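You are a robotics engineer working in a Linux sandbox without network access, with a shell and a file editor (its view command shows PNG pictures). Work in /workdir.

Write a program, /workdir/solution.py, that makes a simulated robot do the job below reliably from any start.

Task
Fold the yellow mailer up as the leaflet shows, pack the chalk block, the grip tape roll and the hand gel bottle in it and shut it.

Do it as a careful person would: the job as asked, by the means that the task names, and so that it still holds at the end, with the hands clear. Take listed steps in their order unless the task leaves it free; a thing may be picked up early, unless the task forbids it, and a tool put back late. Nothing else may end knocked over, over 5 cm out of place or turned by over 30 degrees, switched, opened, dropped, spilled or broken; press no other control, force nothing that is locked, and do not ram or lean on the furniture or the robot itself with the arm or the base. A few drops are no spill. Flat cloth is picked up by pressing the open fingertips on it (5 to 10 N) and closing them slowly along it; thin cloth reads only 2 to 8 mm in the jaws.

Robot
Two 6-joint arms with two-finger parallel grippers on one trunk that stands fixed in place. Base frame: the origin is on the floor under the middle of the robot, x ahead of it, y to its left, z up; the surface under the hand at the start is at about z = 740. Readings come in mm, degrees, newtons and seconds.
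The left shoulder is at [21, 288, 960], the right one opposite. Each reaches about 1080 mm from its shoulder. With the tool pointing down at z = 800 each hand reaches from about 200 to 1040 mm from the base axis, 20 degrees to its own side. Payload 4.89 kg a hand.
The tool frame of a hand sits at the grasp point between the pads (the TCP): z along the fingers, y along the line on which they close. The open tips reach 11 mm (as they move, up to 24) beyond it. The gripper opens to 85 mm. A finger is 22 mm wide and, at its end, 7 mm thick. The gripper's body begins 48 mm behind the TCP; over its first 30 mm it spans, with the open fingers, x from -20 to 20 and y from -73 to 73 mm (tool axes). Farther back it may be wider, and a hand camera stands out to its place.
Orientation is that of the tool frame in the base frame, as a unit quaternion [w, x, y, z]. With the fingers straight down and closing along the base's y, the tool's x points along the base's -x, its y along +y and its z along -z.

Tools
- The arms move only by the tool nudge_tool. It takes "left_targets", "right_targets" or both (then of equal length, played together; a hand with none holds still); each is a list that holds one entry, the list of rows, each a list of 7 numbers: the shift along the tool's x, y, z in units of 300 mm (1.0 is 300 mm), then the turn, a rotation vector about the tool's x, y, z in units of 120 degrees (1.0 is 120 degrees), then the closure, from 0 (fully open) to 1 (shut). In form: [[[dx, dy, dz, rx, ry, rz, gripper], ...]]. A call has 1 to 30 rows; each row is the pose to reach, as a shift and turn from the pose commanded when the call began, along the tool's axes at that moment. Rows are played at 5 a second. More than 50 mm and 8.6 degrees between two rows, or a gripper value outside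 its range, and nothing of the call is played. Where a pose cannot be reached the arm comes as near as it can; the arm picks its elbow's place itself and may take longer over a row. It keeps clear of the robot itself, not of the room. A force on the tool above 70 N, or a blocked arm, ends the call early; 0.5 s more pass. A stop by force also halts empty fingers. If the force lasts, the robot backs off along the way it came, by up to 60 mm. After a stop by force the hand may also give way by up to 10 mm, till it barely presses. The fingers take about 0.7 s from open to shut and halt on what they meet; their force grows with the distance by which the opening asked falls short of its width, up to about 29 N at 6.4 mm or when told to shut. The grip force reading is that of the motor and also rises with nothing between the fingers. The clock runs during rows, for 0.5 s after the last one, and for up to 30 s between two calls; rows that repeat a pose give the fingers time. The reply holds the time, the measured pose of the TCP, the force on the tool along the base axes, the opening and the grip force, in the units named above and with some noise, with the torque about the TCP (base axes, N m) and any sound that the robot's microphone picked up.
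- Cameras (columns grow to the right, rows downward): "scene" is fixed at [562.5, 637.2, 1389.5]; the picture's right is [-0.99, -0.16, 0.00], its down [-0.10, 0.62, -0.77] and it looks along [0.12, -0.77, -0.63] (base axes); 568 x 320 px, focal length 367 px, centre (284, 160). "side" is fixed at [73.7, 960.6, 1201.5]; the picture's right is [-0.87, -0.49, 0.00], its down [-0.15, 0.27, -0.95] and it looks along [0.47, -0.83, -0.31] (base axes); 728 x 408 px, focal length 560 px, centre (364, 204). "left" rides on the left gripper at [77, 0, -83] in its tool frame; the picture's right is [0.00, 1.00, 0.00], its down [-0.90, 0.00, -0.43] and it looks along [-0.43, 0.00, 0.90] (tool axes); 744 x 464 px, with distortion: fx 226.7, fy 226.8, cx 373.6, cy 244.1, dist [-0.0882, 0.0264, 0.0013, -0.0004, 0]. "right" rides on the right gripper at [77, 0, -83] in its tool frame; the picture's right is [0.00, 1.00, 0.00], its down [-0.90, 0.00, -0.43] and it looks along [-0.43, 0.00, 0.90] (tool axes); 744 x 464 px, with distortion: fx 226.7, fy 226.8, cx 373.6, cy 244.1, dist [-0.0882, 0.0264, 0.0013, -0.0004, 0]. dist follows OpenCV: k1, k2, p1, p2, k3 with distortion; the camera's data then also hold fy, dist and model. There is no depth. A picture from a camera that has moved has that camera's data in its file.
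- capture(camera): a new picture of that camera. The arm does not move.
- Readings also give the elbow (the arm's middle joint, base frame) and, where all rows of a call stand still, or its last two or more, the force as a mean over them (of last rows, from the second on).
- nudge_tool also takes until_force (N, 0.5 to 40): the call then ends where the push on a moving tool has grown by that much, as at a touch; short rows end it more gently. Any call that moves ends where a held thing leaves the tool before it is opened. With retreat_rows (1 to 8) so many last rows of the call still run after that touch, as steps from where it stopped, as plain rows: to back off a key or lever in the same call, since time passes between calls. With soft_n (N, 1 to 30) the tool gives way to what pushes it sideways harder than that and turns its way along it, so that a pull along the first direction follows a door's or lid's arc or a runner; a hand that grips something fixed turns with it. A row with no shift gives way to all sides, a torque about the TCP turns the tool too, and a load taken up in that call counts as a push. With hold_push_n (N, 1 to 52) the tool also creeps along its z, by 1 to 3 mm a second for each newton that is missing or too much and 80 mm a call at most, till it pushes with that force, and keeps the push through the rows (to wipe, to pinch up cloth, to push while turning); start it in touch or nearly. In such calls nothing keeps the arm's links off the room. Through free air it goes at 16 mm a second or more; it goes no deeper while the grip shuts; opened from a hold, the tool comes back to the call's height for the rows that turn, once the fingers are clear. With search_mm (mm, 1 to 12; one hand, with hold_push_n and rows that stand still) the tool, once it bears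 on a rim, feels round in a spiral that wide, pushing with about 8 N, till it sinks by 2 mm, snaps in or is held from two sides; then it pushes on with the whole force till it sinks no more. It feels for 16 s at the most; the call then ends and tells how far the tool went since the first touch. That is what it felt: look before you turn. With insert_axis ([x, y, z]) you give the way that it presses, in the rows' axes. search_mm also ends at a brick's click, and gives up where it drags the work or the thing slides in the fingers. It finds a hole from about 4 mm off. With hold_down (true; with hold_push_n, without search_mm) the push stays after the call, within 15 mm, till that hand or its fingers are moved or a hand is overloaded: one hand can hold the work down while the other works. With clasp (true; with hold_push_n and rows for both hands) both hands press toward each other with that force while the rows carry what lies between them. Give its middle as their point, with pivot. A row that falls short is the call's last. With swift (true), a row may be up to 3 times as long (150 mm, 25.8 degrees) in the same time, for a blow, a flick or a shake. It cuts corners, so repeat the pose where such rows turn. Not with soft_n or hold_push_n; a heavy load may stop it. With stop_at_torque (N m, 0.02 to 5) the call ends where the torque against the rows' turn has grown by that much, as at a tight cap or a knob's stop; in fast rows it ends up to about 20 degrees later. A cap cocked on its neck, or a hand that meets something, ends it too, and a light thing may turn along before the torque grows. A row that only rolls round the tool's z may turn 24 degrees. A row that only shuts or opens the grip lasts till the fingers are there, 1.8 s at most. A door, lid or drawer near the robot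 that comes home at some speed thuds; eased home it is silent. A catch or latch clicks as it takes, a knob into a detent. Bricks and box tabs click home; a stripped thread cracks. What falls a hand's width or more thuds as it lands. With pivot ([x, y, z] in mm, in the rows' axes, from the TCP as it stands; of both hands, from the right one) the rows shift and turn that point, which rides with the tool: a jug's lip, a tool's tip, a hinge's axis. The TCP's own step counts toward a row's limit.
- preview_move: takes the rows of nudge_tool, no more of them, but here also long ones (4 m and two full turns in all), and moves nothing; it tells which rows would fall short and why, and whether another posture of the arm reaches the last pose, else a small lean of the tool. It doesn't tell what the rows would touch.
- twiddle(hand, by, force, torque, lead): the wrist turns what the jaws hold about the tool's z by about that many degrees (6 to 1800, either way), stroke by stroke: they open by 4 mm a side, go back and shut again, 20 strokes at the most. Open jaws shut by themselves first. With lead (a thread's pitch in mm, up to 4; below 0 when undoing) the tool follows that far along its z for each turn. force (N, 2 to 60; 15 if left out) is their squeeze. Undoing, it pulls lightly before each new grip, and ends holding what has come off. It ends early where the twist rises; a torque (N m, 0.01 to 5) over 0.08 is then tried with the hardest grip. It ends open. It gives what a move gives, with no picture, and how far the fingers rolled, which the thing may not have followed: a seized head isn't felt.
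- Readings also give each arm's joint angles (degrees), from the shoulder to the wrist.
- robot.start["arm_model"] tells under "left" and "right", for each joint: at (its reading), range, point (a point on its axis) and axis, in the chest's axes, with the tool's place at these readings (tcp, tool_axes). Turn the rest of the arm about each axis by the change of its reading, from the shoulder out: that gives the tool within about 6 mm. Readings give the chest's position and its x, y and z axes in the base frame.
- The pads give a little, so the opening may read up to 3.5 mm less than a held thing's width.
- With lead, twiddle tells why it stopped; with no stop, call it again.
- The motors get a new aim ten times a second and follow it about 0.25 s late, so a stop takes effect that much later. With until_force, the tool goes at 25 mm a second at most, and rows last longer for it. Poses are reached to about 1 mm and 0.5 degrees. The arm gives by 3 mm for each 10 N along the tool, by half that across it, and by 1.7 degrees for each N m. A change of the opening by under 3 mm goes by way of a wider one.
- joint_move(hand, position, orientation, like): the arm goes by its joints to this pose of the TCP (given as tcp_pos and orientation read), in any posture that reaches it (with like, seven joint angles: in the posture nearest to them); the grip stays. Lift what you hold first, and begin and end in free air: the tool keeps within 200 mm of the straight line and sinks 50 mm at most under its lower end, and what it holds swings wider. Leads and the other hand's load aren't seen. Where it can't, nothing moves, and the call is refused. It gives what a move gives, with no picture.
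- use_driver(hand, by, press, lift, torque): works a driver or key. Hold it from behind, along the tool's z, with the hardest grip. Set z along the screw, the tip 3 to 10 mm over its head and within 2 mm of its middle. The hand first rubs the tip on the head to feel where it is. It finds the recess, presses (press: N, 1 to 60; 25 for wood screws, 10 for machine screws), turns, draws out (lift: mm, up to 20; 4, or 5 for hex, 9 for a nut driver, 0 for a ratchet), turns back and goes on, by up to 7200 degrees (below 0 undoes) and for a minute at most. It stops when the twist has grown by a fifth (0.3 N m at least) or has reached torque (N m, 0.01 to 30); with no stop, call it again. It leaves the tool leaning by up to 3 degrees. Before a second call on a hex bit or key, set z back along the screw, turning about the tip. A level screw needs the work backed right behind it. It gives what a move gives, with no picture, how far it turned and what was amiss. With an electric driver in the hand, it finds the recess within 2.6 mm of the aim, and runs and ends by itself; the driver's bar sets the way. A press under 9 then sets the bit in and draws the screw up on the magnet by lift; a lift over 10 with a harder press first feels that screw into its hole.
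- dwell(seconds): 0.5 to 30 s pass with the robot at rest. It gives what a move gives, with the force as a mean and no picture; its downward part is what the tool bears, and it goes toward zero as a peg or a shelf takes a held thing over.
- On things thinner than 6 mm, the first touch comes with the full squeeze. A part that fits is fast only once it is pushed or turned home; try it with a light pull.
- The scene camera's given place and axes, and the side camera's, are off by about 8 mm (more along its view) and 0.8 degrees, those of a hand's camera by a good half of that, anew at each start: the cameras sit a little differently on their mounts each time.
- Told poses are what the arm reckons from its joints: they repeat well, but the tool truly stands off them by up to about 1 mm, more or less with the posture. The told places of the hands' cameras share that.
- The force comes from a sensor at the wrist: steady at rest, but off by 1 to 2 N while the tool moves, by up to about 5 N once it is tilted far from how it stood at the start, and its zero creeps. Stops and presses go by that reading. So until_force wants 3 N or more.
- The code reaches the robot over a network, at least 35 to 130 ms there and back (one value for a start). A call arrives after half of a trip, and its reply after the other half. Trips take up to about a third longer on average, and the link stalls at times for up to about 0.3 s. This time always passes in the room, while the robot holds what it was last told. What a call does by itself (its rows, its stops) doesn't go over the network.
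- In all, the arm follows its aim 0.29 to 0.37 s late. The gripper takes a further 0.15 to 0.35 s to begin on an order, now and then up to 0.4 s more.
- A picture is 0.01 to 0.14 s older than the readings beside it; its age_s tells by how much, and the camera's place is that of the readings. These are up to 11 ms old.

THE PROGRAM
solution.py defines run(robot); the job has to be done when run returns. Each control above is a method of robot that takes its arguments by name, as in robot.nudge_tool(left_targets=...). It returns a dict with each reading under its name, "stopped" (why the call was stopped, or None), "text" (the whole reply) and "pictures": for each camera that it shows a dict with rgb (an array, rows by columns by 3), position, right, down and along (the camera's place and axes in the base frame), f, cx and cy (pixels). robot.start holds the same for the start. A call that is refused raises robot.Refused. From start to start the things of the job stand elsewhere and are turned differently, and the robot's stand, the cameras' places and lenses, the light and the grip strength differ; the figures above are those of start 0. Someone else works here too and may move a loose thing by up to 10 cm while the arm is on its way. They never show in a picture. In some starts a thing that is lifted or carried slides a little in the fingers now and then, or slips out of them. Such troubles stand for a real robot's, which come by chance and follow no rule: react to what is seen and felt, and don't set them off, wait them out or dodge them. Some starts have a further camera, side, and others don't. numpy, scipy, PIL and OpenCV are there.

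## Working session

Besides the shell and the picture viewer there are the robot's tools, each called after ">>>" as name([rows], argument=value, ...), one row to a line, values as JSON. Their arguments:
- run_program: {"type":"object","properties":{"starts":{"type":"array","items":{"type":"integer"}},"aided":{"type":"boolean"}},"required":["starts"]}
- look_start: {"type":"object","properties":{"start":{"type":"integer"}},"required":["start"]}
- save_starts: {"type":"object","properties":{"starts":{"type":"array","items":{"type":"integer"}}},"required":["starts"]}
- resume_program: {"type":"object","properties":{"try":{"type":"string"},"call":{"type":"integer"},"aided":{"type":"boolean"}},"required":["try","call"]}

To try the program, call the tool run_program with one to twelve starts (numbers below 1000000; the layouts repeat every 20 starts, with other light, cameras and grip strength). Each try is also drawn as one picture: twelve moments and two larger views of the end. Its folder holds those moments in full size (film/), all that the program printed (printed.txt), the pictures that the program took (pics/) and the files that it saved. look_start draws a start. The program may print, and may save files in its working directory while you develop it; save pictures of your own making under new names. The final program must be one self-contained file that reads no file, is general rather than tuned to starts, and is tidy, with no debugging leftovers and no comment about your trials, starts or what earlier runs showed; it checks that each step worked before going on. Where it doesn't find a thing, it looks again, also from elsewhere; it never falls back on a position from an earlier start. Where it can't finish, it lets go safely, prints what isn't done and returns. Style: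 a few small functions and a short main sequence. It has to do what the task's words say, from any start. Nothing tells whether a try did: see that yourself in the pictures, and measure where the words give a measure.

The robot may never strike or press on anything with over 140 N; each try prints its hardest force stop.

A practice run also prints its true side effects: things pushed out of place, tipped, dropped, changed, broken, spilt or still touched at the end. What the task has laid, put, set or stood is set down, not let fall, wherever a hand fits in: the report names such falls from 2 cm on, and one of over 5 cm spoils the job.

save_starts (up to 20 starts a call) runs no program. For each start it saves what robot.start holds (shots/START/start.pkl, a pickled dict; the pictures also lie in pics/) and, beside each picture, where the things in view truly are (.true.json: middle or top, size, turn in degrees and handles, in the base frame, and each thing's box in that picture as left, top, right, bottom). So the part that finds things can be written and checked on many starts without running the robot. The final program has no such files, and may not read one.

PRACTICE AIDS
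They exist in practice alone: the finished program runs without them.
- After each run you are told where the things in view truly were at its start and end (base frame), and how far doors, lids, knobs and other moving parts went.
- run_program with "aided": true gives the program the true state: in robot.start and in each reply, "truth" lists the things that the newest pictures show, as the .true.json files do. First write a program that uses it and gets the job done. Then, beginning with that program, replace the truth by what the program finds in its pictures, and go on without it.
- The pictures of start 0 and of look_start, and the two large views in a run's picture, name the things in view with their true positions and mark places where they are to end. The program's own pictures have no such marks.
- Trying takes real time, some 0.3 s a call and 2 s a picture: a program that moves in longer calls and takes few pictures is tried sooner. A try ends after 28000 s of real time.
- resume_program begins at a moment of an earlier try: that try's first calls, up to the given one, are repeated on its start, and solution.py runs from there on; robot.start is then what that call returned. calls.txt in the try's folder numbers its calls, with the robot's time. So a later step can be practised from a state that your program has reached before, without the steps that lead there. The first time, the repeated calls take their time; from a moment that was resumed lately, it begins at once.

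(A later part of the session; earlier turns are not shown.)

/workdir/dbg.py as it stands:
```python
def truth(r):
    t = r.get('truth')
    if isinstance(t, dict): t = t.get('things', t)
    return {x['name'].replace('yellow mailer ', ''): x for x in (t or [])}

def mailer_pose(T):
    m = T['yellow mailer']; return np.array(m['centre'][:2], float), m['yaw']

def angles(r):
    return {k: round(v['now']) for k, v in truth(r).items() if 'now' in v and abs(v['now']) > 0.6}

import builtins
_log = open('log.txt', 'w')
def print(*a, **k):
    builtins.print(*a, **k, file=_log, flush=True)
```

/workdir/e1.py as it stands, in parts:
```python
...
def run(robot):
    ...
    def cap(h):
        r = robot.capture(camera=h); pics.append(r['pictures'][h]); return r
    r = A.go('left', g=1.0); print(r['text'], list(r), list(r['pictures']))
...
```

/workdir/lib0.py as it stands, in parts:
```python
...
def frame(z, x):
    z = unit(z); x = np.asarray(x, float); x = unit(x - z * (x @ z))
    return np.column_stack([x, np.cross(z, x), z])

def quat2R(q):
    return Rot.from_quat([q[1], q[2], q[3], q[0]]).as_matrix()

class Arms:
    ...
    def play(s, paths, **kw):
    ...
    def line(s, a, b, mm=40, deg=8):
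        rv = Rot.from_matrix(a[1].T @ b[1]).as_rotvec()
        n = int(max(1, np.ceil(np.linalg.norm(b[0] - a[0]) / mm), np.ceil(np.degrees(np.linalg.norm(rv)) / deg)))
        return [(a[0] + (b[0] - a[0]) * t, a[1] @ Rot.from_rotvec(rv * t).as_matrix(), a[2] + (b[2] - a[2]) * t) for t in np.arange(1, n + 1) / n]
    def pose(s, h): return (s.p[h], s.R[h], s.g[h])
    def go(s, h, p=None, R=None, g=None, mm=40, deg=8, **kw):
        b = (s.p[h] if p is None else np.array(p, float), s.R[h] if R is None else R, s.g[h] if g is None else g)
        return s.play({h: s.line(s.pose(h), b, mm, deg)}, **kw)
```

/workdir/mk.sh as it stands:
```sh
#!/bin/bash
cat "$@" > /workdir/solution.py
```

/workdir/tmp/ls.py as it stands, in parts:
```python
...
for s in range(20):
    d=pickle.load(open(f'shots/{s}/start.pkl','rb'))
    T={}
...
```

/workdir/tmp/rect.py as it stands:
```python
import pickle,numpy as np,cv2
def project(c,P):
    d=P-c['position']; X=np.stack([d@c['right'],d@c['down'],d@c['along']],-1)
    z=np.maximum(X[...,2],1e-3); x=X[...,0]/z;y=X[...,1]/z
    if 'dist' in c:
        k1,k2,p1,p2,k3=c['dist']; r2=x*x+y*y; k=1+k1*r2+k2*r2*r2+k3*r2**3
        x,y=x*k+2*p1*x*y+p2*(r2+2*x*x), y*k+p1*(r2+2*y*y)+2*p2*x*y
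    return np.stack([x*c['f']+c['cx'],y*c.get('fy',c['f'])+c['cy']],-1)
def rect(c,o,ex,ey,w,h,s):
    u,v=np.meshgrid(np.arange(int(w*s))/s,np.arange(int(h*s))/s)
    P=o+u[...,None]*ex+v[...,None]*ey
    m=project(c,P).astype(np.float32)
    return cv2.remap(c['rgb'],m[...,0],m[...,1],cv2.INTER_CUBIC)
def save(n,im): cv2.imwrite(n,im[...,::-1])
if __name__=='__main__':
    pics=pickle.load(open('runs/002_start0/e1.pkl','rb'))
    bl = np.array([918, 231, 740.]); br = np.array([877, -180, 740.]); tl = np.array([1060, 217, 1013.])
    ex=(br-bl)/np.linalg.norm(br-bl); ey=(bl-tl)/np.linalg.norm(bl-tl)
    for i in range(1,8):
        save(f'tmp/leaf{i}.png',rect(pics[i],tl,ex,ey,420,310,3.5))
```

```bash
cd /workdir; cat $(ls -d runs/* | tail -1)/log.txt | cut -c1-170
```

```text
<class 'list'>
L tcp [-61.8  10.7  36. ] cmd [-62.   10.   35.8] F [-0.3  0.4  0.6] {} [622.0, 41.0, 741.0] None
STOP stopped in row 7 (left hand): the force on the tool changed by as much as was asked; the commanded pose now lies on the row's line, as far along as the tool got
L tcp [-62.1  10.8  29.5] cmd [-62.1  10.8  29.5] F [-0.5  0.5  1.1] {} [622.0, 41.0, 741.0] stopped in row 7 (left hand): the force on the tool changed by as much as was
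L tcp [-62.2  10.8  29. ] cmd [-62.1  10.8  22.5] F [-2.1 -2.8 16. ] {} [622.0, 41.0, 741.0] None
R tcp [  59.7 -132.5   34.2] cmd [  60. -132.   34.] F [-0.3  0.7  1.2] {} [622.0, 41.0, 741.0] None
Rz tcp [  59.7 -132.8   23.8] cmd [  60. -132.   22.] F [ 0.5 -0.7  4.3] {} [622.0, 41.0, 741.0] None
z0 24.5
Ry tcp [  59.8 -126.4   25.1] cmd [  60.  -126.    24.5] F [0.3 1.  0.7] {} [622.0, 41.0, 741.0] None
Ry tcp [  60.2 -125.5   25.2] cmd [  60.  -125.    24.5] F [ 0.4 -1.2  0.7] {} [622.0, 41.0, 741.0] None
Ry tcp [  60.1 -125.1   25. ] cmd [  60.  -124.    24.5] F [ 1.2 -1.8  1.2] {} [622.0, 41.0, 741.0] None
Ry tcp [  59.8 -124.5   24.5] cmd [  60.  -123.    24.5] F [ 1.3 -4.5  1.4] {} [623.0, 41.0, 741.0] None
r0 53
arc5 tcp [  59.5 -123.2   29.2] cmd [  60.  -122.8   29.1] F [ 0.4 -2.9 -0.7] {'front wall': 3} [623.0, 41.0, 741.0] None
arc10 tcp [  60.2 -122.6   33.8] cmd [  60.  -122.2   33.7] F [-0.4  0.4 -0.7] {'front wall': 1} [623.0, 41.0, 741.0] None
arc20 tcp [  59.7 -120.5   42.7] cmd [  60.  -119.8   42.6] F [-0.3  0.9  0.4] {'front wall': 1} [623.0, 41.0, 741.0] None
arc40 tcp [  60.1 -110.9   59.1] cmd [  60.  -110.6   58.6] F [0.2 0.6 0.2] {'front wall': 1} [623.0, 41.0, 741.0] None
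```

```bash
cd /workdir; cat > e2.py <<'E'
import time
def run(robot):
    A = Arms(robot)
    T = truth(robot.start); c, yaw = mailer_pose(T)
    a = np.radians(yaw); M = np.array([[np.cos(a), -np.sin(a), 0], [np.sin(a), np.cos(a), 0], [0, 0, 1]]); O = np.array([c[0], c[1], 740.])
    W = lambda *p: O + M @ np.array(p, float)
    t0 = time.time()
    def rep(tag, h='right'):
        r = A.last
        print(tag, r['t'], round(time.time() - t0), 'tcp', (M.T @ (np.array(r[h + '_tcp_pos']) - O)).round(1), 'cmd', (M.T @ (A.p[h] - O)).round(1), 'F', (M.T @ np.array(r.get(h + '_mean force', r[h + '_wrist_force']))).round(1), angles(r), truth(r).get('yellow mailer', {}).get('centre'), r['stopped'])
    s, co = np.sin(np.radians(30)), np.cos(np.radians(30))
    RL = M @ frame([s, 0, -co], [-1, 0, 0])
    RR = M @ frame([0, 0, -1], [0, -1, 0])
    A.play({'left': A.line(A.pose('left'), (W(-50, 10, 20) - 24 * RL[:, 2], RL, 1.0)), 'right': A.line(A.pose('right'), (W(40, -140, 80), RR, 1.0))})
    A.go('left', W(-50, 10, -4) - 24 * RL[:, 2], mm=6); A.last = robot.dwell(seconds=0.5); rep('L', 'left')
    z0 = 23.6
    A.go('right', W(40, -132, z0 + 3)); A.go('right', W(40, -130, z0)); rep('R')
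    for y in (-124, -122, -121, -120, -119):
        A.play({'right': [(W(40, y, z0), RR, 1.0)] * 3}); rep('Ry')
        f = M.T @ A.last['right_mean force']
        if abs(f[1]) > 7: break
    r0 = -59 - (y + 11)
    print('r0', r0)
    def arc(th, r): 
        t = np.radians(th); return (W(40, -59 - r * np.cos(t) - 11, z0 + r * np.sin(t)), RR, 1.0)
    prev = 0
    for th in (10, 20, 40):
        A.play({'right': [arc(t, r0) for t in np.linspace(prev, th, 3)[1:]] + [arc(th, r0)] * 3}); prev = th
        rep('arc%d' % th)
    if angles(A.last).get('front wall', 0) < 20: return
    robot.capture(camera='scene')
    for top in (60, 90, 110, 130, 150):
        A.play({'right': [arc(t, 40) for t in np.arange(40, top + 1, 10)] + [arc(top, 40)] * 3}); rep('to%d' % top)
        A.play({'right': [arc(t, 40) for t in np.arange(top, 29, -20)] + [arc(15, 50)] * 3}); rep('back')
        A.last = robot.dwell(seconds=3); rep('later')
E
./mk.sh lib0.py dbg.py e2.py
```

```text
(no output)
```

>>> run_program(starts=[16], aided=true)

```text
start 16: the program ran to its end; ended at 19 s after 12 calls; force stops 0; side effects: kit box is still touched; picture: runs/005_start16/film.png
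truly, at the start (base frame, mm): yellow mailer middle [622.0, 41.0, 741.0], turned -72.0 degrees; chalk block middle [578.0, -194.0, 755.0], turned -34.0 degrees; yellow mailer inside top [625.0, 42.0, 743.0], turned -72.0 degrees; grip tape roll middle [786.0, -278.0, 752.0], turned -42.0 degrees; hand gel bottle middle [683.0, -254.0, 751.0], turned 128.0 degrees; vinyl hand weight middle [594.0, -440.0, 764.0], turned 0.0 degrees; vinyl hand weight middle [682.0, -440.0, 761.0], turned 0.0 degrees; vinyl hand weight middle [506.0, -440.0, 761.0], turned 0.0 degrees; vinyl hand weight middle [770.0, -440.0, 764.0], turned 0.0 degrees; yellow mailer left wall top middle [574.0, 190.0, 741.0], turned to 0.0 degrees (shut 90.0, open 0.0); yellow mailer left front ear middle [504.0, 130.0, 741.0], turned to -0.0 degrees (shut 90.0, open 0.0); yellow mailer left outer wall middle [584.0, 161.0, 741.0], turned to -0.0 degrees (shut 90.0, open 0.0); yellow mailer left inner wall middle [565.0, 219.0, 741.0], turned to 0.0 degrees (shut 90.0, open 0.0); thumb nut middle [638.0, -554.0, 749.0], turned -90.0 degrees; thumb nut middle [550.0, -554.0, 749.0], turned -90.0 degrees; yellow mailer left back ear middle [666.0, 182.0, 741.0], turned to 0.0 degrees (shut 90.0, open 0.0)
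truly, at the end (base frame, mm): yellow mailer middle [625.0, 42.0, 741.0], turned -71.0 degrees; chalk block middle [578.0, -194.0, 755.0], turned -34.0 degrees; yellow mailer inside top [629.0, 43.0, 743.0], turned -71.0 degrees; grip tape roll middle [786.0, -278.0, 752.0], turned -42.0 degrees; hand gel bottle middle [683.0, -254.0, 751.0], turned 128.0 degrees; yellow mailer left outer wall middle [584.0, 161.0, 742.0], turned to 0.1 degrees (shut 90.0, open 0.0); yellow mailer front wall middle [543.0, 14.0, 742.0], turned to 0.3 degrees (shut 90.0, open 0.0); yellow mailer left wall top middle [575.0, 190.0, 742.0], turned to -0.0 degrees (shut 90.0, open 0.0); yellow mailer left back ear middle [667.0, 184.0, 742.0], turned to 0.0 degrees (shut 90.0, open 0.0); yellow mailer right front ear middle [583.0, -100.0, 742.0], turned to 0.0 degrees (shut 90.0, open 0.0); yellow mailer back wall middle [707.0, 69.0, 742.0], turned to 0.0 degrees (shut 90.0, open 0.0); yellow mailer left front ear middle [505.0, 129.0, 742.0], turned to 0.0 degrees (shut 90.0, open 0.0); yellow mailer left inner wall middle [565.0, 219.0, 742.0], turned to -0.0 degrees (shut 90.0, open 0.0); yellow mailer right outer wall middle [665.0, -78.0, 742.0], turned to 0.1 degrees (shut 90.0, open 0.0); yellow mailer right wall top middle [675.0, -107.0, 742.0], turned to -0.0 degrees (shut 90.0, open 0.0); yellow mailer left lid wing middle [754.0, 199.0, 742.0], turned to 0.0 degrees (shut 90.0, open 0.0)
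truly, parts that move: yellow mailer left wall top turns from 90 (shut) to 0 (open) degrees: 0 at the start, 0 to 0 on the way, -0 at the end; yellow mailer left front ear turns from 90 (shut) to 0 (open) degrees: -0 at the start, -0 to -0 on the way, 0 at the end; yellow mailer left outer wall turns from 90 (shut) to 0 (open) degrees: -0 at the start, -0 to 0.1 on the way, 0.1 at the end; yellow mailer left inner wall turns from 90 (shut) to 0 (open) degrees: 0 at the start, 0 to 0 on the way, -0 at the end; yellow mailer left back ear turns from 90 (shut) to 0 (open) degrees: 0 at the start, 0 to 0 on the way, 0 at the end; yellow mailer front wall turns from 90 (shut) to 0 (open) degrees: 0 at the start, 0 to 4.8 on the way, 0.3 at the end; yellow mailer back wall turns from 90 (shut) to 0 (open) degrees: -0 at the start, -0 to -0 on the way, 0 at the end; yellow mailer right front ear turns from 90 (shut) to 0 (open) degrees: -0 at the start, -0 to -0 on the way, 0 at the end
```

```bash
cd /workdir; cat $(ls -d runs/* | tail -1)/log.txt | cut -c1-170
```

```text
L 6.0 8 tcp [-61.8  10.1  29.2] cmd [-62.   10.   16.8] F [-3.  -6.2 28.6] {} [622.0, 41.0, 741.0] None
R 8.1 13 tcp [  40.1 -131.2   24. ] cmd [  40.  -130.    23.6] F [-0.1  0.7  1.3] {} [622.0, 41.0, 741.0] None
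Ry 9.4 16 tcp [  40.4 -125.4   23.9] cmd [  40.  -124.    23.6] F [ 0.  -1.7  2.8] {} [622.0, 41.0, 741.0] None
Ry 10.7 19 tcp [  40.3 -125.1   23.9] cmd [  40.  -122.    23.6] F [ 1.8 -6.9  5.2] {} [622.0, 41.0, 741.0] None
Ry 12.1 22 tcp [  40.8 -124.3   24. ] cmd [  40.  -121.    23.6] F [ 1.6 -6.4  5.1] {} [623.0, 41.0, 741.0] None
Ry 13.4 25 tcp [  40.8 -124.2   24. ] cmd [  40.  -120.    23.6] F [ 2.4 -7.3  5.4] {} [623.0, 41.0, 741.0] None
r0 50
arc10 15.1 29 tcp [  40.6 -121.5   30.6] cmd [  40.  -119.2   32.3] F [ 1.7 -3.5 -1.2] {'front wall': 5} [625.0, 42.0, 741.0] None
arc20 16.9 32 tcp [  40.3 -118.3   40.8] cmd [  40.  -117.    40.7] F [-0.7  0.1  0.5] {} [625.0, 42.0, 741.0] None
arc40 18.7 35 tcp [  40.3 -108.9   55.5] cmd [  40.  -108.3   55.7] F [0.1 0.1 0.2] {} [625.0, 42.0, 741.0] None
```

```bash
cd /workdir; cat > tmp/maps.py <<'E'
import sys; sys.path.insert(0,'tmp')
from rect import *
tiles=[]
S=0.5
for s in range(20):
    d=pickle.load(open(f'shots/{s}/start.pkl','rb'))
    ims=[rect(d['pictures'][c],np.array([1250,600,740.]),np.array([0,-1.,0]),np.array([-1.,0,0]),1000,900,S) for c in ('scene','left')]
    m=ims[1].max(2)>45
    m[:int(350*S)]=False
    im=np.where(m[...,None],ims[1],ims[0]).copy()
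    for x in range(400,1250,100):
        for y in range(-400,601,100):
            cv2.circle(im,(int((600-y)*S),int((1250-x)*S)),3 if (y==0 or x in(500,1000)) else 1,(255,0,0),-1)
    cv2.putText(im,str(s),(5,25),0,1,(0,255,0),2)
    tiles.append(im)
save('tmp/maps.png',np.vstack([np.hstack(tiles[i*4:i*4+4]) for i in range(5)]))
E
python3 tmp/maps.py
```

```text
(no output)
```

View /workdir/tmp/maps.png

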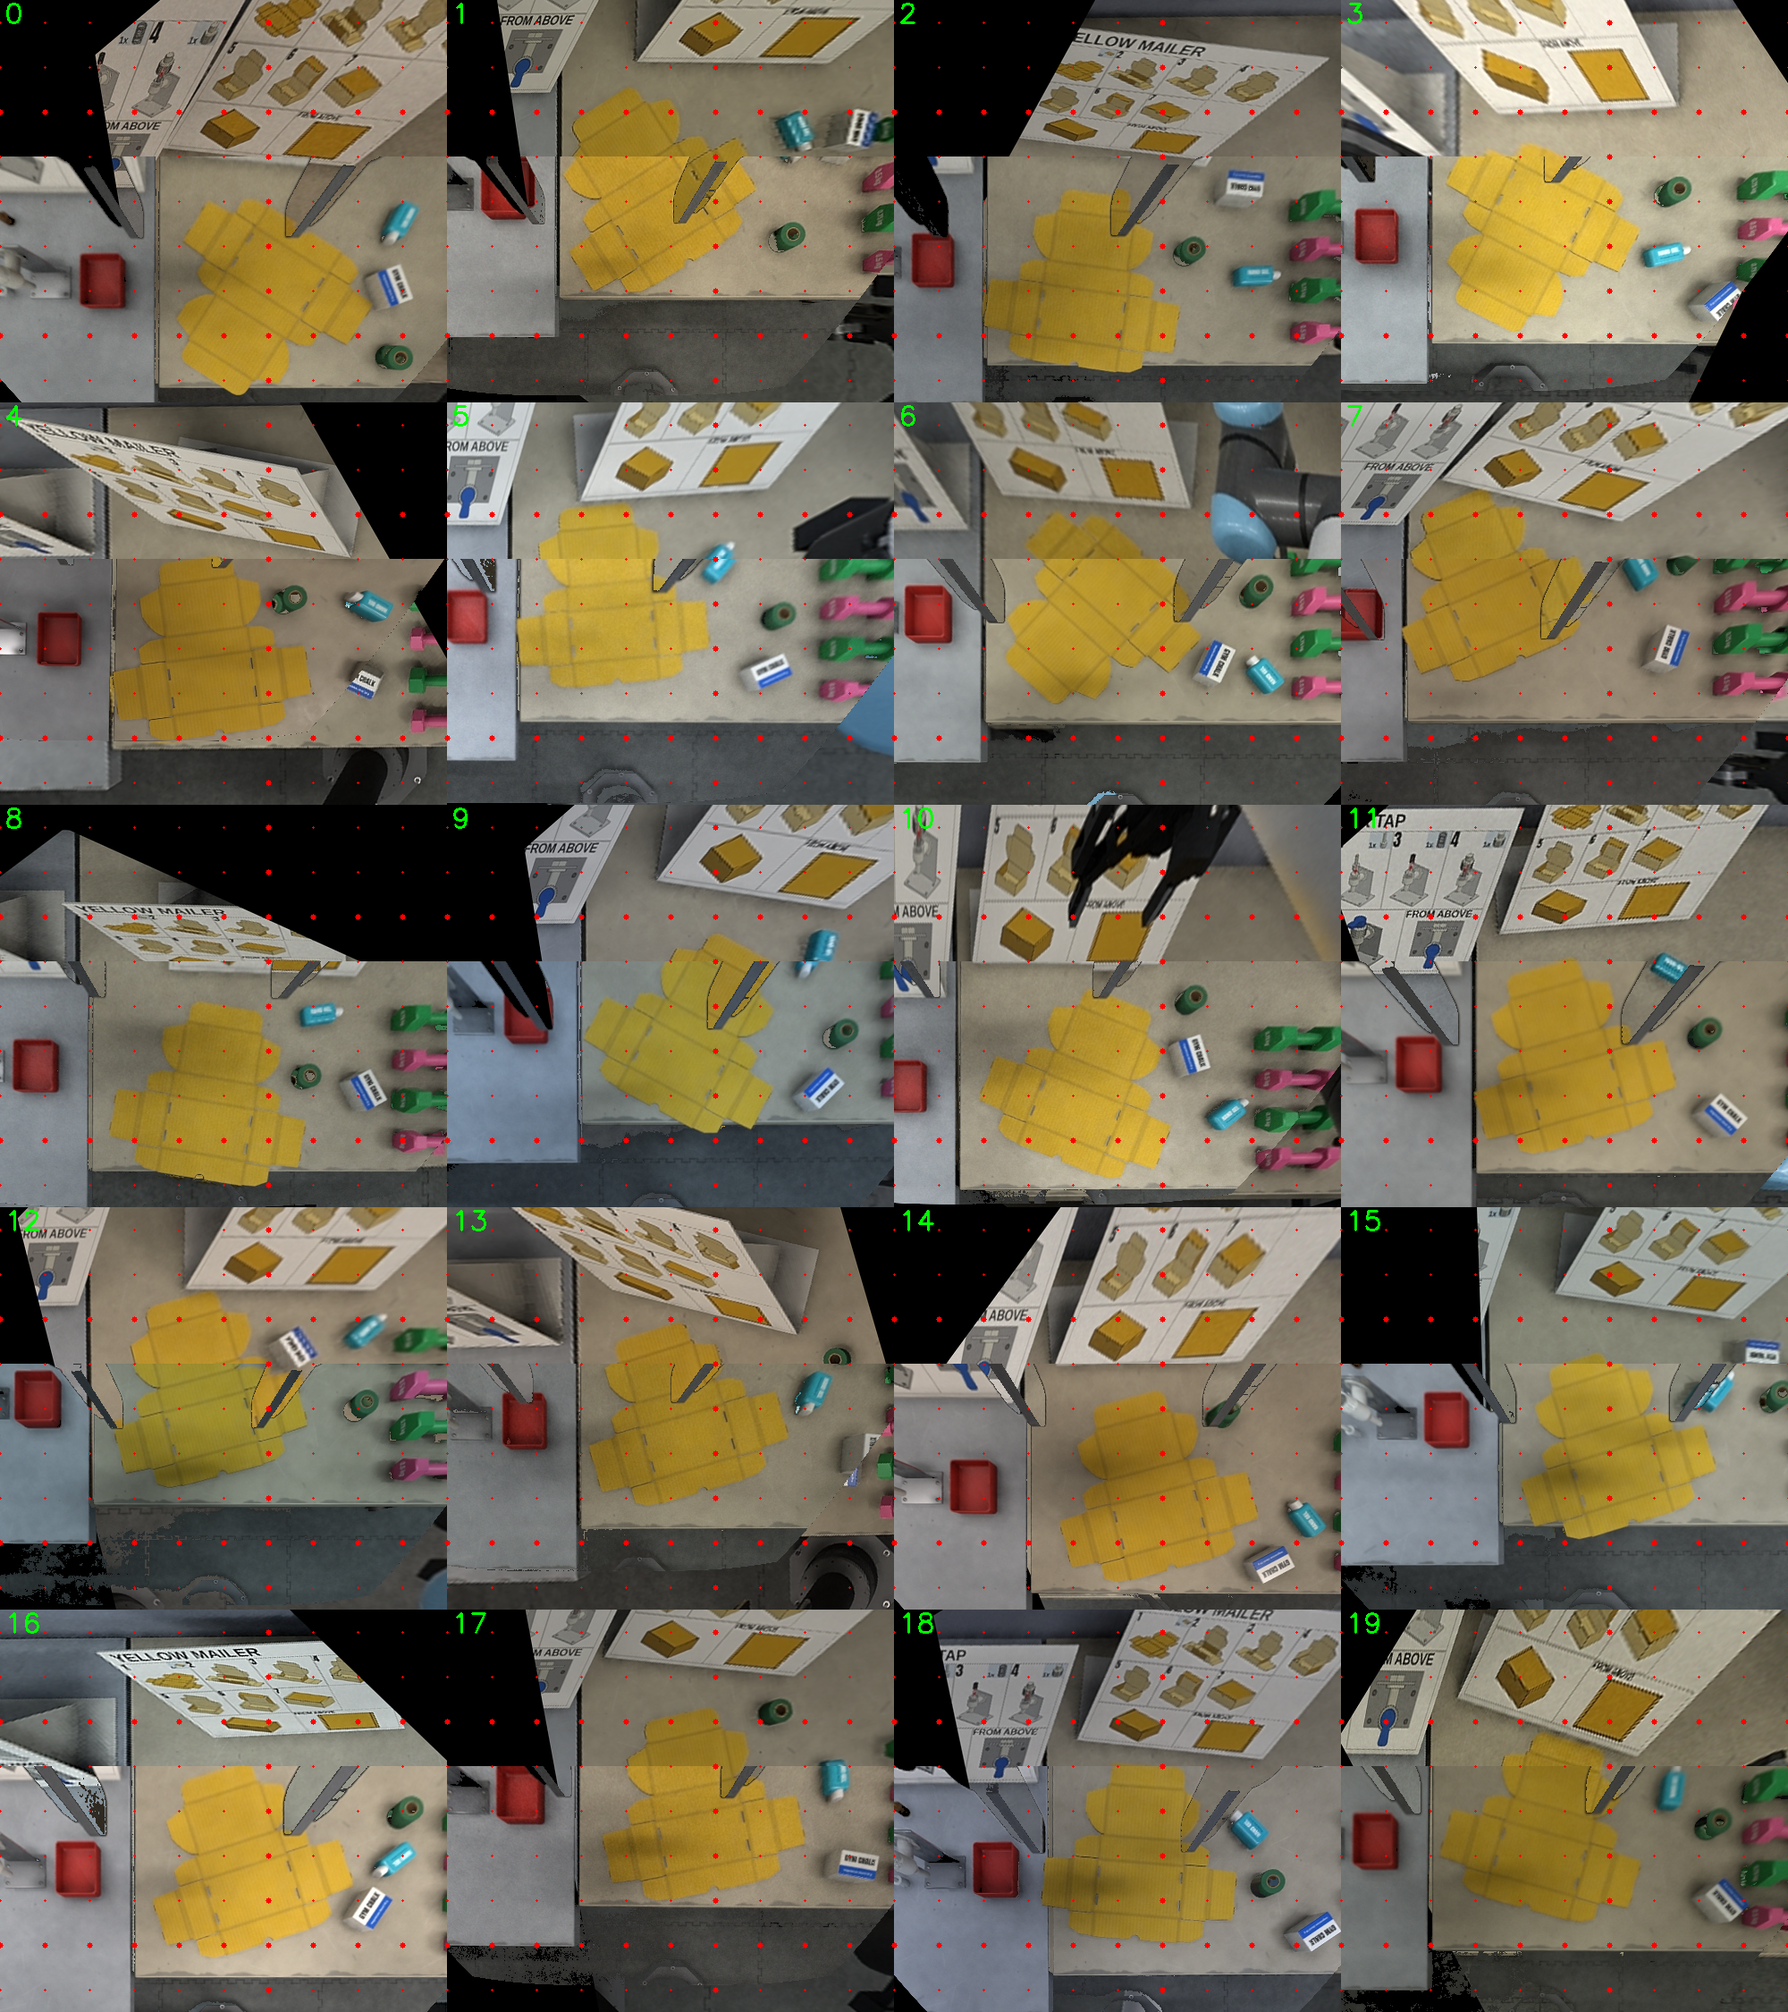

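```bash
cd /workdir
cat >> dbg.py <<'E'

import time
class Box:
    def __init__(s, A, c, yaw):
        s.A = A; s.set(c, yaw); s.t0 = time.time()
    def set(s, c, yaw):
        a = np.radians(yaw); s.M = np.array([[np.cos(a), -np.sin(a), 0], [np.sin(a), np.cos(a), 0], [0, 0, 1]]); s.O = np.array([c[0], c[1], 740.])
    def W(s, *p): return s.O + s.M @ np.array(p, float).ravel()
    def tip(s, p, R, g=1.0):
        R = s.M @ R
        return (s.W(p) - 23.8 * R[:, 2], R, g)
    def rep(s, tag, h='right'):
        r = s.A.last; M = s.M; O = s.O
        z = quat2R(r[h + '_orientation'])[:, 2]
        m = truth(r).get('yellow mailer', {})
        print(tag, r['t'], h[0], 'tip', (M.T @ (np.array(r[h + '_tcp_pos']) + 23.8 * z - O)).round(1), 'cmd', (M.T @ (s.A.p[h] + 23.8 * s.A.R[h][:, 2] - O)).round(1), 'F', (M.T @ np.array(r.get(h + '_mean force', r[h + '_wrist_force']))).round(1), angles(r), m.get('centre'), m.get('yaw'), (r['stopped'] or '')[:60])
def sind(a): return np.sin(np.radians(a))
def cosd(a): return np.cos(np.radians(a))
E
cat > e3.py <<'E'
def run(robot):
    A = Arms(robot)
    B = Box(A, *mailer_pose(truth(robot.start)))
    RL = frame([sind(30), 0, -cosd(30)], [-1, 0, 0])
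    RR = frame([0, sind(45), -cosd(45)], [1, 0, 0])
    A.play({'left': A.line(A.pose('left'), B.tip((-50, 20, 20), RL)), 'right': A.line(A.pose('right'), B.tip((60, -170, 80), RR))})
    A.play({'left': [A.pose('left')] * 3}); B.rep('free', 'left')
    A.play({'left': A.line(A.pose('left'), B.tip((-50, 20, 0), RL), 6) + [B.tip((-50, 20, 0), RL)] * 3}); B.rep('L', 'left')
    for y in (15, 10, 5, 0):
        A.play({'left': [B.tip((-50, y, 0), RL)] * 4}); B.rep('drag', 'left')
    B.set(*mailer_pose(truth(A.last)))
    A.play({'left': [(A.p['left'] - [0, 0, 3], A.R['left'], 1.0)] * 3}); B.rep('L', 'left')
    def arc(th, r=44): return B.tip((60, -59 - r * cosd(th) - 5, r * sind(th) - 5), RR)
    A.play({'right': A.line(A.pose('right'), B.tip((60, -150, -18), RR))})
    A.play({'right': A.line(A.pose('right'), arc(-15), 10) + [arc(-15)] * 3}); B.rep('under')
    robot.capture(camera='scene')
    prev = -15
    for th in (-5, 0, 5, 10, 20, 30, 45):
        A.play({'right': [arc(t) for t in np.linspace(prev, th, 3)[1:]] + [arc(th)] * 4}); prev = th; B.rep('arc%d' % th)
    if angles(A.last).get('front wall', 0) < 20: return
    A.play({'right': [arc(t) for t in (30, 15, 0)] + [arc(0)] * 3}); B.rep('back')
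    for top in (90, 110, 130, 150):
        A.play({'right': [arc(t) for t in np.arange(10, top + 1, 20)] + [arc(top)] * 4}); B.rep('to%d' % top)
        A.play({'right': [arc(t) for t in np.arange(top, 9, -20)] + [arc(10)] * 3}); B.rep('back')
    A.last = robot.dwell(seconds=5); B.rep('later')
E
./mk.sh lib0.py dbg.py e3.py
```

```text
(no output)
```

>>> run_program(starts=[8], aided=true)

```text
start 8: the program ran to its end; ended at 61 s after 28 calls; force stops 0; side effects: kit box is still touched; picture: runs/006_start8/film.png
truly, at the start (base frame, mm): yellow mailer middle [533.0, 141.0, 741.0], turned -99.0 degrees; chalk block middle [615.0, -193.0, 755.0], turned -151.0 degrees; yellow mailer inside top [537.0, 140.0, 743.0], turned -99.0 degrees; grip tape roll middle [647.0, -72.0, 752.0], turned -41.0 degrees; hand gel bottle middle [784.0, -107.0, 751.0], turned -82.0 degrees; vinyl hand weight middle [594.0, -340.0, 764.0], turned 0.0 degrees; vinyl hand weight middle [506.0, -340.0, 761.0], turned 0.0 degrees; yellow mailer left back ear middle [637.0, 246.0, 741.0], turned to 0.0 degrees (shut 90.0, open 0.0); yellow mailer left outer wall middle [553.0, 265.0, 741.0], turned to -0.0 degrees (shut 90.0, open 0.0); yellow mailer back wall middle [619.0, 127.0, 741.0], turned to -0.0 degrees (shut 90.0, open 0.0); vinyl hand weight middle [682.0, -340.0, 761.0], turned 0.0 degrees; yellow mailer left wall top middle [558.0, 296.0, 741.0], turned to 0.0 degrees (shut 90.0, open 0.0); yellow mailer left lid wing middle [721.0, 219.0, 741.0], turned to 0.0 degrees (shut 90.0, open 0.0); yellow mailer left inner wall middle [563.0, 326.0, 741.0], turned to 0.0 degrees (shut 90.0, open 0.0); yellow mailer lid middle [702.0, 113.0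, 741.0], turned to -0.0 degrees (shut 90.0, open 0.0); yellow mailer left front ear middle [469.0, 274.0, 741.0], turned to -0.0 degrees (shut 90.0, open 0.0)
truly, at the end (base frame, mm): yellow mailer middle [523.0, 142.0, 741.0], turned -98.0 degrees; chalk block middle [615.0, -193.0, 755.0], turned -151.0 degrees; yellow mailer inside top [527.0, 142.0, 743.0], turned -98.0 degrees; grip tape roll middle [647.0, -72.0, 752.0], turned -41.0 degrees; hand gel bottle middle [784.0, -107.0, 751.0], turned -82.0 degrees; yellow mailer left outer wall middle [541.0, 267.0, 741.0], turned to 0.0 degrees (shut 90.0, open 0.0); yellow mailer front wall middle [458.0, 151.0, 768.0], turned to 76.7 degrees (shut 90.0, open 0.0); yellow mailer right front ear middle [438.0, 32.0, 766.0], turned to -7.0 degrees (shut 90.0, open 0.0); yellow mailer left back ear middle [625.0, 250.0, 742.0], turned to 0.1 degrees (shut 90.0, open 0.0); yellow mailer left wall top middle [545.0, 298.0, 742.0], turned to -0.0 degrees (shut 90.0, open 0.0); yellow mailer back wall middle [609.0, 130.0, 741.0], turned to 0.0 degrees (shut 90.0, open 0.0); yellow mailer left front ear middle [473.0, 271.0, 766.0], turned to -7.0 degrees (shut 90.0, open 0.0); yellow mailer left inner wall middle [550.0, 328.0, 742.0], turned to -0.0 degrees (shut 90.0, open 0.0); yellow mailer right outer wall middle [505.0, 18.0, 742.0], turned to 0.0 degrees (shut 90.0, open 0.0); yellow mailer right wall top middle [501.0, -13.0, 742.0], turned to -0.0 degrees (shut 90.0, open 0.0); yellow mailer left lid wing middle [709.0, 224.0, 742.0], turned to 0.0 degrees (shut 90.0, open 0.0)
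truly, parts that move: yellow mailer left back ear turns from 90 (shut) to 0 (open) degrees: 0 at the start, 0 to 0.1 on the way, 0.1 at the end; yellow mailer left outer wall turns from 90 (shut) to 0 (open) degrees: -0 at the start, -0 to 0.1 on the way, 0 at the end; yellow mailer back wall turns from 90 (shut) to 0 (open) degrees: -0 at the start, -0 to 0.1 on the way, 0 at the end; yellow mailer left wall top turns from 90 (shut) to 0 (open) degrees: 0 at the start, 0 to 0 on the way, -0 at the end; yellow mailer left lid wing turns from 90 (shut) to 0 (open) degrees: 0 at the start, 0 to 0 on the way, 0 at the end; yellow mailer left inner wall turns from 90 (shut) to 0 (open) degrees: 0 at the start, 0 to 0 on the way, -0 at the end; yellow mailer lid turns from 90 (shut) to 0 (open) degrees: -0 at the start, -0 to -0 on the way, 0 at the end; yellow mailer left front ear turns from 90 (shut) to 0 (open) degrees: -0 at the start, -21.7 to -0 on the way, -7 at the end
```

```bash
cd /workdir; cat $(ls -d runs/* | tail -1)/log.txt | cut -c1-200
```

```text
free 4.7 l tip [-50.   20.1  20.3] cmd [-50.  20.  20.] F [ 1.7 -1.2  0.8] {} [533.0, 141.0, 741.0] -99.0 
L 6.8 l tip [-50.2  20.4   8.2] cmd [-50.  20.   0.] F [ 3.5 -6.4 23.4] {} [533.0, 141.0, 741.0] -99.0 
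drag 8.3 l tip [-50.8  19.5   8. ] cmd [-50.  15.   0.] F [ 4.1  4.3 20.9] {} [532.0, 142.0, 741.0] -99.0 
drag 9.8 l tip [-51.4  14.4   8.1] cmd [-50.  10.   0.] F [ 1.2  6.3 19.7] {} [529.0, 142.0, 741.0] -99.0 
drag 11.4 l tip [-51.7  10.1   8.2] cmd [-50.   5.   0.] F [-0.6  5.2 20.5] {} [527.0, 142.0, 741.0] -99.0 
drag 12.9 l tip [-51.6   4.6   8.1] cmd [-50.   0.   0.] F [-0.6  5.1 21.3] {} [523.0, 143.0, 741.0] -99.0 
L 14.2 l tip [-51.1  14.7   8. ] cmd [-49.6  10.2  -3. ] F [ 0.2  5.3 28.7] {} [523.0, 143.0, 741.0] -99.0 
under 17.9 r tip [  60.3 -108.7  -17.2] cmd [  60.  -106.5  -16.4] F [-0.4 -4.3 -1.4] {'front wall': 5} [523.0, 142.0, 741.0] -98.0 
arc-5 19.9 r tip [  60.5 -108.4   -9.4] cmd [  60.  -107.8   -8.8] F [-2.1  0.5 -4.4] {'front wall': 13} [523.0, 142.0, 741.0] -98.0 
arc0 21.9 r tip [  60.5 -108.6   -6.6] cmd [  60. -108.   -5.] F [ 0.2 -0.2 -5. ] {'front wall': 15} [523.0, 142.0, 741.0] -98.0 
arc5 23.8 r tip [  60.4 -108.6   -1.9] cmd [  60.  -107.8   -1.2] F [ 0.7 -1.1 -4. ] {'front wall': 19} [523.0, 142.0, 741.0] -98.0 
arc10 25.7 r tip [  60.2 -107.8    1.8] cmd [  60.  -107.3    2.6] F [-3.1 -0.  -4.6] {'front wall': 23} [523.0, 142.0, 741.0] -98.0 
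arc20 27.6 r tip [  59.9 -106.4    9.3] cmd [  60.  -105.3   10. ] F [-0.9 -0.5 -5. ] {'front wall': 30} [523.0, 142.0, 741.0] -98.0 
arc30 29.6 r tip [  60.2 -102.7   16.2] cmd [  60.  -102.1   17. ] F [-1.3 -0.  -4.6] {'front wall': 38} [523.0, 142.0, 741.0] -98.0 
arc45 31.5 r tip [ 60.1 -95.6  25.3] cmd [ 60.  -95.1  26.1] F [-2.1  0.4 -4.8] {'front wall': 50} [523.0, 142.0, 741.0] -98.0 
back 33.4 r tip [  59.9 -108.    -4.7] cmd [  60. -108.   -5.] F [-1.7  1.8  0.4] {'front wall': 23} [523.0, 142.0, 741.0] -98.0 
to90 36.0 r tip [ 60.1 -65.3  38.6] cmd [ 60. -64.  39.] F [-1.2 -2.7 -2.7] {'front wall': 87} [523.0, 142.0, 741.0] -98.0 
back 38.3 r tip [  60.1 -107.9    2.6] cmd [  60.  -107.3    2.6] F [-1.5  1.2  0.2] {'front wall': 44} [523.0, 142.0, 741.0] -98.0 
to110 41.0 r tip [ 59.8 -50.2  37.4] cmd [ 60.  -49.   36.3] F [-2.5 -2.8  1.4] {'front wall': 107} [523.0, 142.0, 741.0] -98.0 
back 43.5 r tip [  59.7 -108.2    2.7] cmd [  60.  -107.3    2.6] F [-1.7  1.6  0.4] {'front wall': 55} [523.0, 142.0, 741.0] -98.0 
to130 46.5 r tip [ 59.7 -36.8  29.7] cmd [ 60.  -35.7  28.7] F [-3.  -2.5  1.9] {'front wall': 129} [523.0, 142.0, 741.0] -98.0 
back 49.2 r tip [  60.4 -107.7    2.1] cmd [  60.  -107.3    2.6] F [-1.4  1.6  0.4] {'front wall': 67} [523.0, 142.0, 741.0] -98.0 
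to150 52.3 r tip [ 59.6 -29.8  22.9] cmd [ 60.  -25.9  17. ] F [ 0.2 -9.6 14.4] {'front wall': 145, 'right front ear': -22, 'left front ear': -22} [523.0, 142.0, 741.0] -98.0 
back 55.3 r tip [  60.  -107.9    2.9] cmd [  60.  -107.3    2.6] F [-1.4  1.7 -0.1] {'front wall': 77, 'right front ear': -7, 'left front ear': -7} [523.0, 142.0, 741.0] -98.0 
later 60.9 r tip [  60.  -107.9    3. ] cmd [  60.  -107.3    2.6] F [-1.3  1.6 -0. ] {'front wall': 77, 'right front ear': -7, 'left front ear': -7} [523.0, 142.0, 741.0] -98.0 
```

```bash
cd /workdir
cat > e4.py <<'E'
def run(robot):
    A = Arms(robot)
    B = Box(A, *mailer_pose(truth(robot.start)))
    def still(h, n=3): A.play({h: [A.pose(h)] * n})
    def drag(name, R, g, low, press, step=5):
        B.set(*mailer_pose(truth(A.last)))
        R = B.M @ R
        P = lambda y, z: (B.W(-10, y, 3 + z) - R @ np.array(low, float), R, g)
        A.play({'left': A.line(A.pose('left'), P(0, 12)) + [P(0, 12)] * 4}); B.rep(name + ' free', 'left')
        A.play({'left': A.line(A.pose('left'), P(0, -press), 5) + [P(0, -press)] * 2}); B.rep(' press', 'left')
        A.play({'left': A.line(A.pose('left'), P(-30, -press), step) + [P(-30, -press)] * 2}); B.rep(' -30', 'left')
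        A.play({'left': A.line(A.pose('left'), P(0, -press), step) + [P(0, -press)] * 2 + [P(0, 12)]}); B.rep(' 0', 'left')
    V = frame([0, 0, -1], [0, -1, 0])
    drag('closed vertical', V, 1.0, (0, 0, 23.8), 3)
    drag('open vertical', V, 0.0, (0, 0, 11), 3)
    Rt = Rot.from_rotvec([0, np.radians(15), 0]).as_matrix() @ V
    s = 1 if Rt[2, 1] < 0 else -1
    drag('open tilted15', Rt, 0.0, (0, s * 49, 11), 3)
    drag('closed tilted15', Rt, 1.0, (0, s * 7, 23.8), 3)
    # edge lift with inner pad
    B.set(*mailer_pose(truth(A.last)))
    RL = frame([sind(30), 0, -cosd(30)], [-1, 0, 0])
    RR = B.M @ frame([0, sind(4), -cosd(4)], [1, 0, 0])
    s = 1 if (B.M.T @ RR)[1, 1] < 0 else -1
    low = np.array([0, s * 42.5, 11.])
    P = lambda y, z: (B.W(55, y, z) - RR @ low, RR, 0.0)
    A.play({'left': A.line(A.pose('left'), B.tip((-65, 10, 20), RL)), 'right': A.line(A.pose('right'), P(-125, 60))})
    A.play({'left': A.line(A.pose('left'), B.tip((-65, 10, -4), RL), 6), 'right': A.line(A.pose('right'), P(-122, 4), 10)}); still('right'); B.rep('hold', 'left'); B.rep('R')
    A.play({'right': [P(-120, 0.3)] * 3}); B.rep('down')
    for y in (-114, -110, -107, -104, -101):
        A.play({'right': [P(y, 0.3)] * 3}); B.rep('push')
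        if abs((B.M.T @ A.last['right_mean force'])[1]) > 9: break
    r = -59 - y
    arc = lambda t: P(-59 - 55 * cosd(t) + 55 - r, 0.3 + 55 * sind(t))
    prev = 0
    for th in (6, 12, 20, 35):
        A.play({'right': [arc(t) for t in np.linspace(prev, th, 3)[1:]] + [arc(th)] * 3}); prev = th; B.rep('arc%d' % th); print(A.last['right_grip_width'])
E
./mk.sh lib0.py dbg.py e4.py
```

```text
(no output)
```

>>> run_program(starts=[16], aided=true)

```text
start 16: the program ran to its end; ended at 59 s after 29 calls; force stops 0; side effects: kit box is still touched; picture: runs/007_start16/film.png
truly, at the start (base frame, mm): yellow mailer middle [622.0, 41.0, 741.0], turned -72.0 degrees; chalk block middle [578.0, -194.0, 755.0], turned -34.0 degrees; yellow mailer inside top [625.0, 42.0, 743.0], turned -72.0 degrees; grip tape roll middle [786.0, -278.0, 752.0], turned -42.0 degrees; hand gel bottle middle [683.0, -254.0, 751.0], turned 128.0 degrees; vinyl hand weight middle [594.0, -440.0, 764.0], turned 0.0 degrees; vinyl hand weight middle [682.0, -440.0, 761.0], turned 0.0 degrees; vinyl hand weight middle [506.0, -440.0, 761.0], turned 0.0 degrees; vinyl hand weight middle [770.0, -440.0, 764.0], turned 0.0 degrees; yellow mailer left wall top middle [574.0, 190.0, 741.0], turned to 0.0 degrees (shut 90.0, open 0.0); yellow mailer left front ear middle [504.0, 130.0, 741.0], turned to -0.0 degrees (shut 90.0, open 0.0); yellow mailer left outer wall middle [584.0, 161.0, 741.0], turned to -0.0 degrees (shut 90.0, open 0.0); yellow mailer left inner wall middle [565.0, 219.0, 741.0], turned to 0.0 degrees (shut 90.0, open 0.0); thumb nut middle [638.0, -554.0, 749.0], turned -90.0 degrees; thumb nut middle [550.0, -554.0, 749.0], turned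 -90.0 degrees; yellow mailer left back ear middle [666.0, 182.0, 741.0], turned to 0.0 degrees (shut 90.0, open 0.0)
truly, at the end (base frame, mm): yellow mailer middle [636.0, 46.0, 741.0], turned -70.0 degrees; chalk block middle [578.0, -194.0, 755.0], turned -34.0 degrees; yellow mailer inside top [640.0, 47.0, 743.0], turned -70.0 degrees; grip tape roll middle [786.0, -278.0, 752.0], turned -42.0 degrees; hand gel bottle middle [683.0, -254.0, 751.0], turned 128.0 degrees; yellow mailer left outer wall middle [593.0, 165.0, 742.0], turned to 0.1 degrees (shut 90.0, open 0.0); yellow mailer front wall middle [555.0, 17.0, 742.0], turned to 0.1 degrees (shut 90.0, open 0.0); yellow mailer left wall top middle [582.0, 194.0, 742.0], turned to -0.0 degrees (shut 90.0, open 0.0); yellow mailer right front ear middle [597.0, -97.0, 742.0], turned to 0.0 degrees (shut 90.0, open 0.0); yellow mailer left back ear middle [675.0, 189.0, 742.0], turned to 0.0 degrees (shut 90.0, open 0.0); yellow mailer right outer wall middle [679.0, -72.0, 742.0], turned to 0.1 degrees (shut 90.0, open 0.0); yellow mailer left front ear middle [515.0, 131.0, 742.0], turned to 0.0 degrees (shut 90.0, open 0.0); yellow mailer back wall middle [717.0, 76.0, 742.0], turned to 0.0 degrees (shut 90.0, open 0.0); yellow mailer left inner wall middle [572.0, 222.0, 742.0], turned to -0.0 degrees (shut 90.0, open 0.0); yellow mailer right wall top middle [689.0, -101.0, 742.0], turned to -0.0 degrees (shut 90.0, open 0.0); yellow mailer right inner wall middle [700.0, -130.0, 742.0], turned to -0.0 degrees (shut 90.0, open 0.0)
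truly, parts that move: yellow mailer left wall top turns from 90 (shut) to 0 (open) degrees: 0 at the start, 0 to 0 on the way, -0 at the end; yellow mailer left front ear turns from 90 (shut) to 0 (open) degrees: -0 at the start, -0 to -0 on the way, 0 at the end; yellow mailer left outer wall turns from 90 (shut) to 0 (open) degrees: -0 at the start, -0 to 0.1 on the way, 0.1 at the end; yellow mailer left inner wall turns from 90 (shut) to 0 (open) degrees: 0 at the start, 0 to 0 on the way, -0 at the end; yellow mailer left back ear turns from 90 (shut) to 0 (open) degrees: 0 at the start, 0 to 0 on the way, 0 at the end; yellow mailer back wall turns from 90 (shut) to 0 (open) degrees: -0 at the start, -0 to -0 on the way, 0 at the end; yellow mailer front wall turns from 90 (shut) to 0 (open) degrees: 0 at the start, 0 to 4.4 on the way, 0.1 at the end; yellow mailer right outer wall turns from 90 (shut) to 0 (open) degrees: -0 at the start, -0 to 0.2 on the way, 0.1 at the end
```

```bash
cd /workdir; cat $(ls -d runs/* | tail -1)/log.txt | cut -c1-200
```

```text
closed vertical free 3.3 l tip [-9.9  0.1 14.9] cmd [-10.  -0.  15.] F [ 0.   0.3 -0.7] {} [622.0, 41.0, 741.0] -72.0 
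 press 5.1 l tip [-9.4  0.6  3.4] cmd [-10.  -0.   0.] F [-1.9 -1.2  6.8] {} [622.0, 41.0, 741.0] -72.0 
 -30 7.4 l tip [ -9.2 -27.9   3.2] cmd [-10. -30.   0.] F [-0.9  3.1  7.4] {} [609.0, 36.0, 741.0] -72.0 
 0 10.0 l tip [-9.8  0.2 14.6] cmd [-10.  -0.  15.] F [-0.3  0.2 -0.6] {} [624.0, 39.0, 741.0] -73.0 
open vertical free 11.7 l tip [-9.4 -0.   1.9] cmd [-10.    0.    2.2] F [-0.3  0.2 -0.5] {} [624.0, 39.0, 742.0] -73.0 
 press 13.5 l tip [-9.4  0.3 -9.7] cmd [-10.    0.  -12.8] F [-1.2 -1.3  6. ] {} [624.0, 39.0, 741.0] -73.0 
 -30 16.0 l tip [ -9.4 -27.9 -10. ] cmd [-10.  -30.  -12.8] F [-0.4  3.3  6.1] {} [604.0, 32.0, 741.0] -72.0 
 0 18.7 l tip [-10.    0.6   1.8] cmd [-10.    0.    2.2] F [ 0.2 -0.4 -0.6] {} [627.0, 39.0, 742.0] -73.0 
open tilted15 free 20.7 l tip [-60.4   0.2  15.5] cmd [-60.6   0.   15.3] F [-0.4  0.4 -1. ] {} [627.0, 39.0, 742.0] -73.0 
 press 22.4 l tip [-59.2   0.2   1.4] cmd [-60.6   0.    0.3] F [0.1 0.2 3.4] {} [627.0, 39.0, 741.0] -73.0 
 -30 25.0 l tip [-60.5 -29.3   1.3] cmd [-60.6 -30.    0.3] F [0.2 1.7 2.4] {} [613.0, 36.0, 741.0] -72.0 
 0 27.7 l tip [-60.2   0.7  15.1] cmd [-60.6   0.   15.3] F [-0.9  0.3 -0.6] {} [627.0, 43.0, 741.0] -73.0 
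closed tilted15 free 29.7 l tip [-16.6   0.2  16.7] cmd [-16.8   0.   16.8] F [-0.5  0.3 -1.1] {} [627.0, 43.0, 741.0] -73.0 
 press 31.4 l tip [-16.7   0.2   4.1] cmd [-16.8   0.    1.8] F [-1.2 -0.7  4.4] {} [627.0, 43.0, 741.0] -73.0 
 -30 34.0 l tip [-15.9 -29.3   3.8] cmd [-16.8 -30.    1.8] F [-0.2  2.6  5.5] {} [614.0, 39.0, 741.0] -73.0 
 0 36.7 l tip [-16.5   0.8  16.5] cmd [-16.8   0.   16.8] F [-0.3  0.6 -0.7] {} [629.0, 44.0, 742.0] -73.0 
hold 43.7 l tip [-64.7  10.8   8.3] cmd [-65.  10.  -4.] F [-2.4 -6.1 29.5] {} [629.0, 44.0, 741.0] -73.0 
R 43.7 r tip [ 55.2 -79.8  -6.2] cmd [ 55.  -78.7  -5.8] F [-0.   1.7  0.5] {} [629.0, 44.0, 741.0] -73.0 
down 45.0 r tip [ 54.8 -77.8  -9.7] cmd [ 55.  -76.7  -9.5] F [0.  1.  0.7] {} [629.0, 44.0, 741.0] -73.0 
push 46.4 r tip [ 55.  -72.2  -9.4] cmd [ 55.  -70.7  -9.5] F [0.1 0.7 0.2] {} [629.0, 44.0, 741.0] -73.0 
push 47.7 r tip [ 55.4 -69.   -9.8] cmd [ 55.  -66.7  -9.5] F [ 1.1 -3.8  1.1] {} [630.0, 44.0, 741.0] -73.0 
push 49.0 r tip [ 55.7 -67.2 -10. ] cmd [ 55.  -63.7  -9.5] F [ 2.9 -6.2  1.9] {} [631.0, 44.0, 741.0] -72.0 
push 50.4 r tip [ 56.4 -64.8 -10.2] cmd [ 55.  -60.7  -9.5] F [ 4.2 -7.6  2.3] {} [633.0, 45.0, 741.0] -71.0 
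push 51.7 r tip [ 56.7 -61.9 -10.3] cmd [ 55.  -57.7  -9.5] F [ 4.8 -8.7  1.5] {} [635.0, 46.0, 741.0] -71.0 
arc6 53.5 r tip [ 56.4 -60.8  -5.5] cmd [ 55.  -57.4  -3.8] F [ 3.7 -6.4 -1.3] {'front wall': 4} [636.0, 46.0, 741.0] -70.0 
85.2
arc12 55.3 r tip [ 55.3 -57.1   1.8] cmd [ 55.  -56.5   1.9] F [-0.7 -0.2 -0.3] {} [636.0, 46.0, 741.0] -70.0 
85.2
arc20 57.1 r tip [ 55.2 -55.5   9.5] cmd [ 55.  -54.4   9.3] F [-0.5  1.1  0.6] {} [636.0, 46.0, 741.0] -70.0 
85.2
arc35 58.8 r tip [ 55.3 -49.   21.9] cmd [ 55.  -47.8  22. ] F [0.3 0.4 0.3] {} [636.0, 46.0, 741.0] -70.0 
85.2
```

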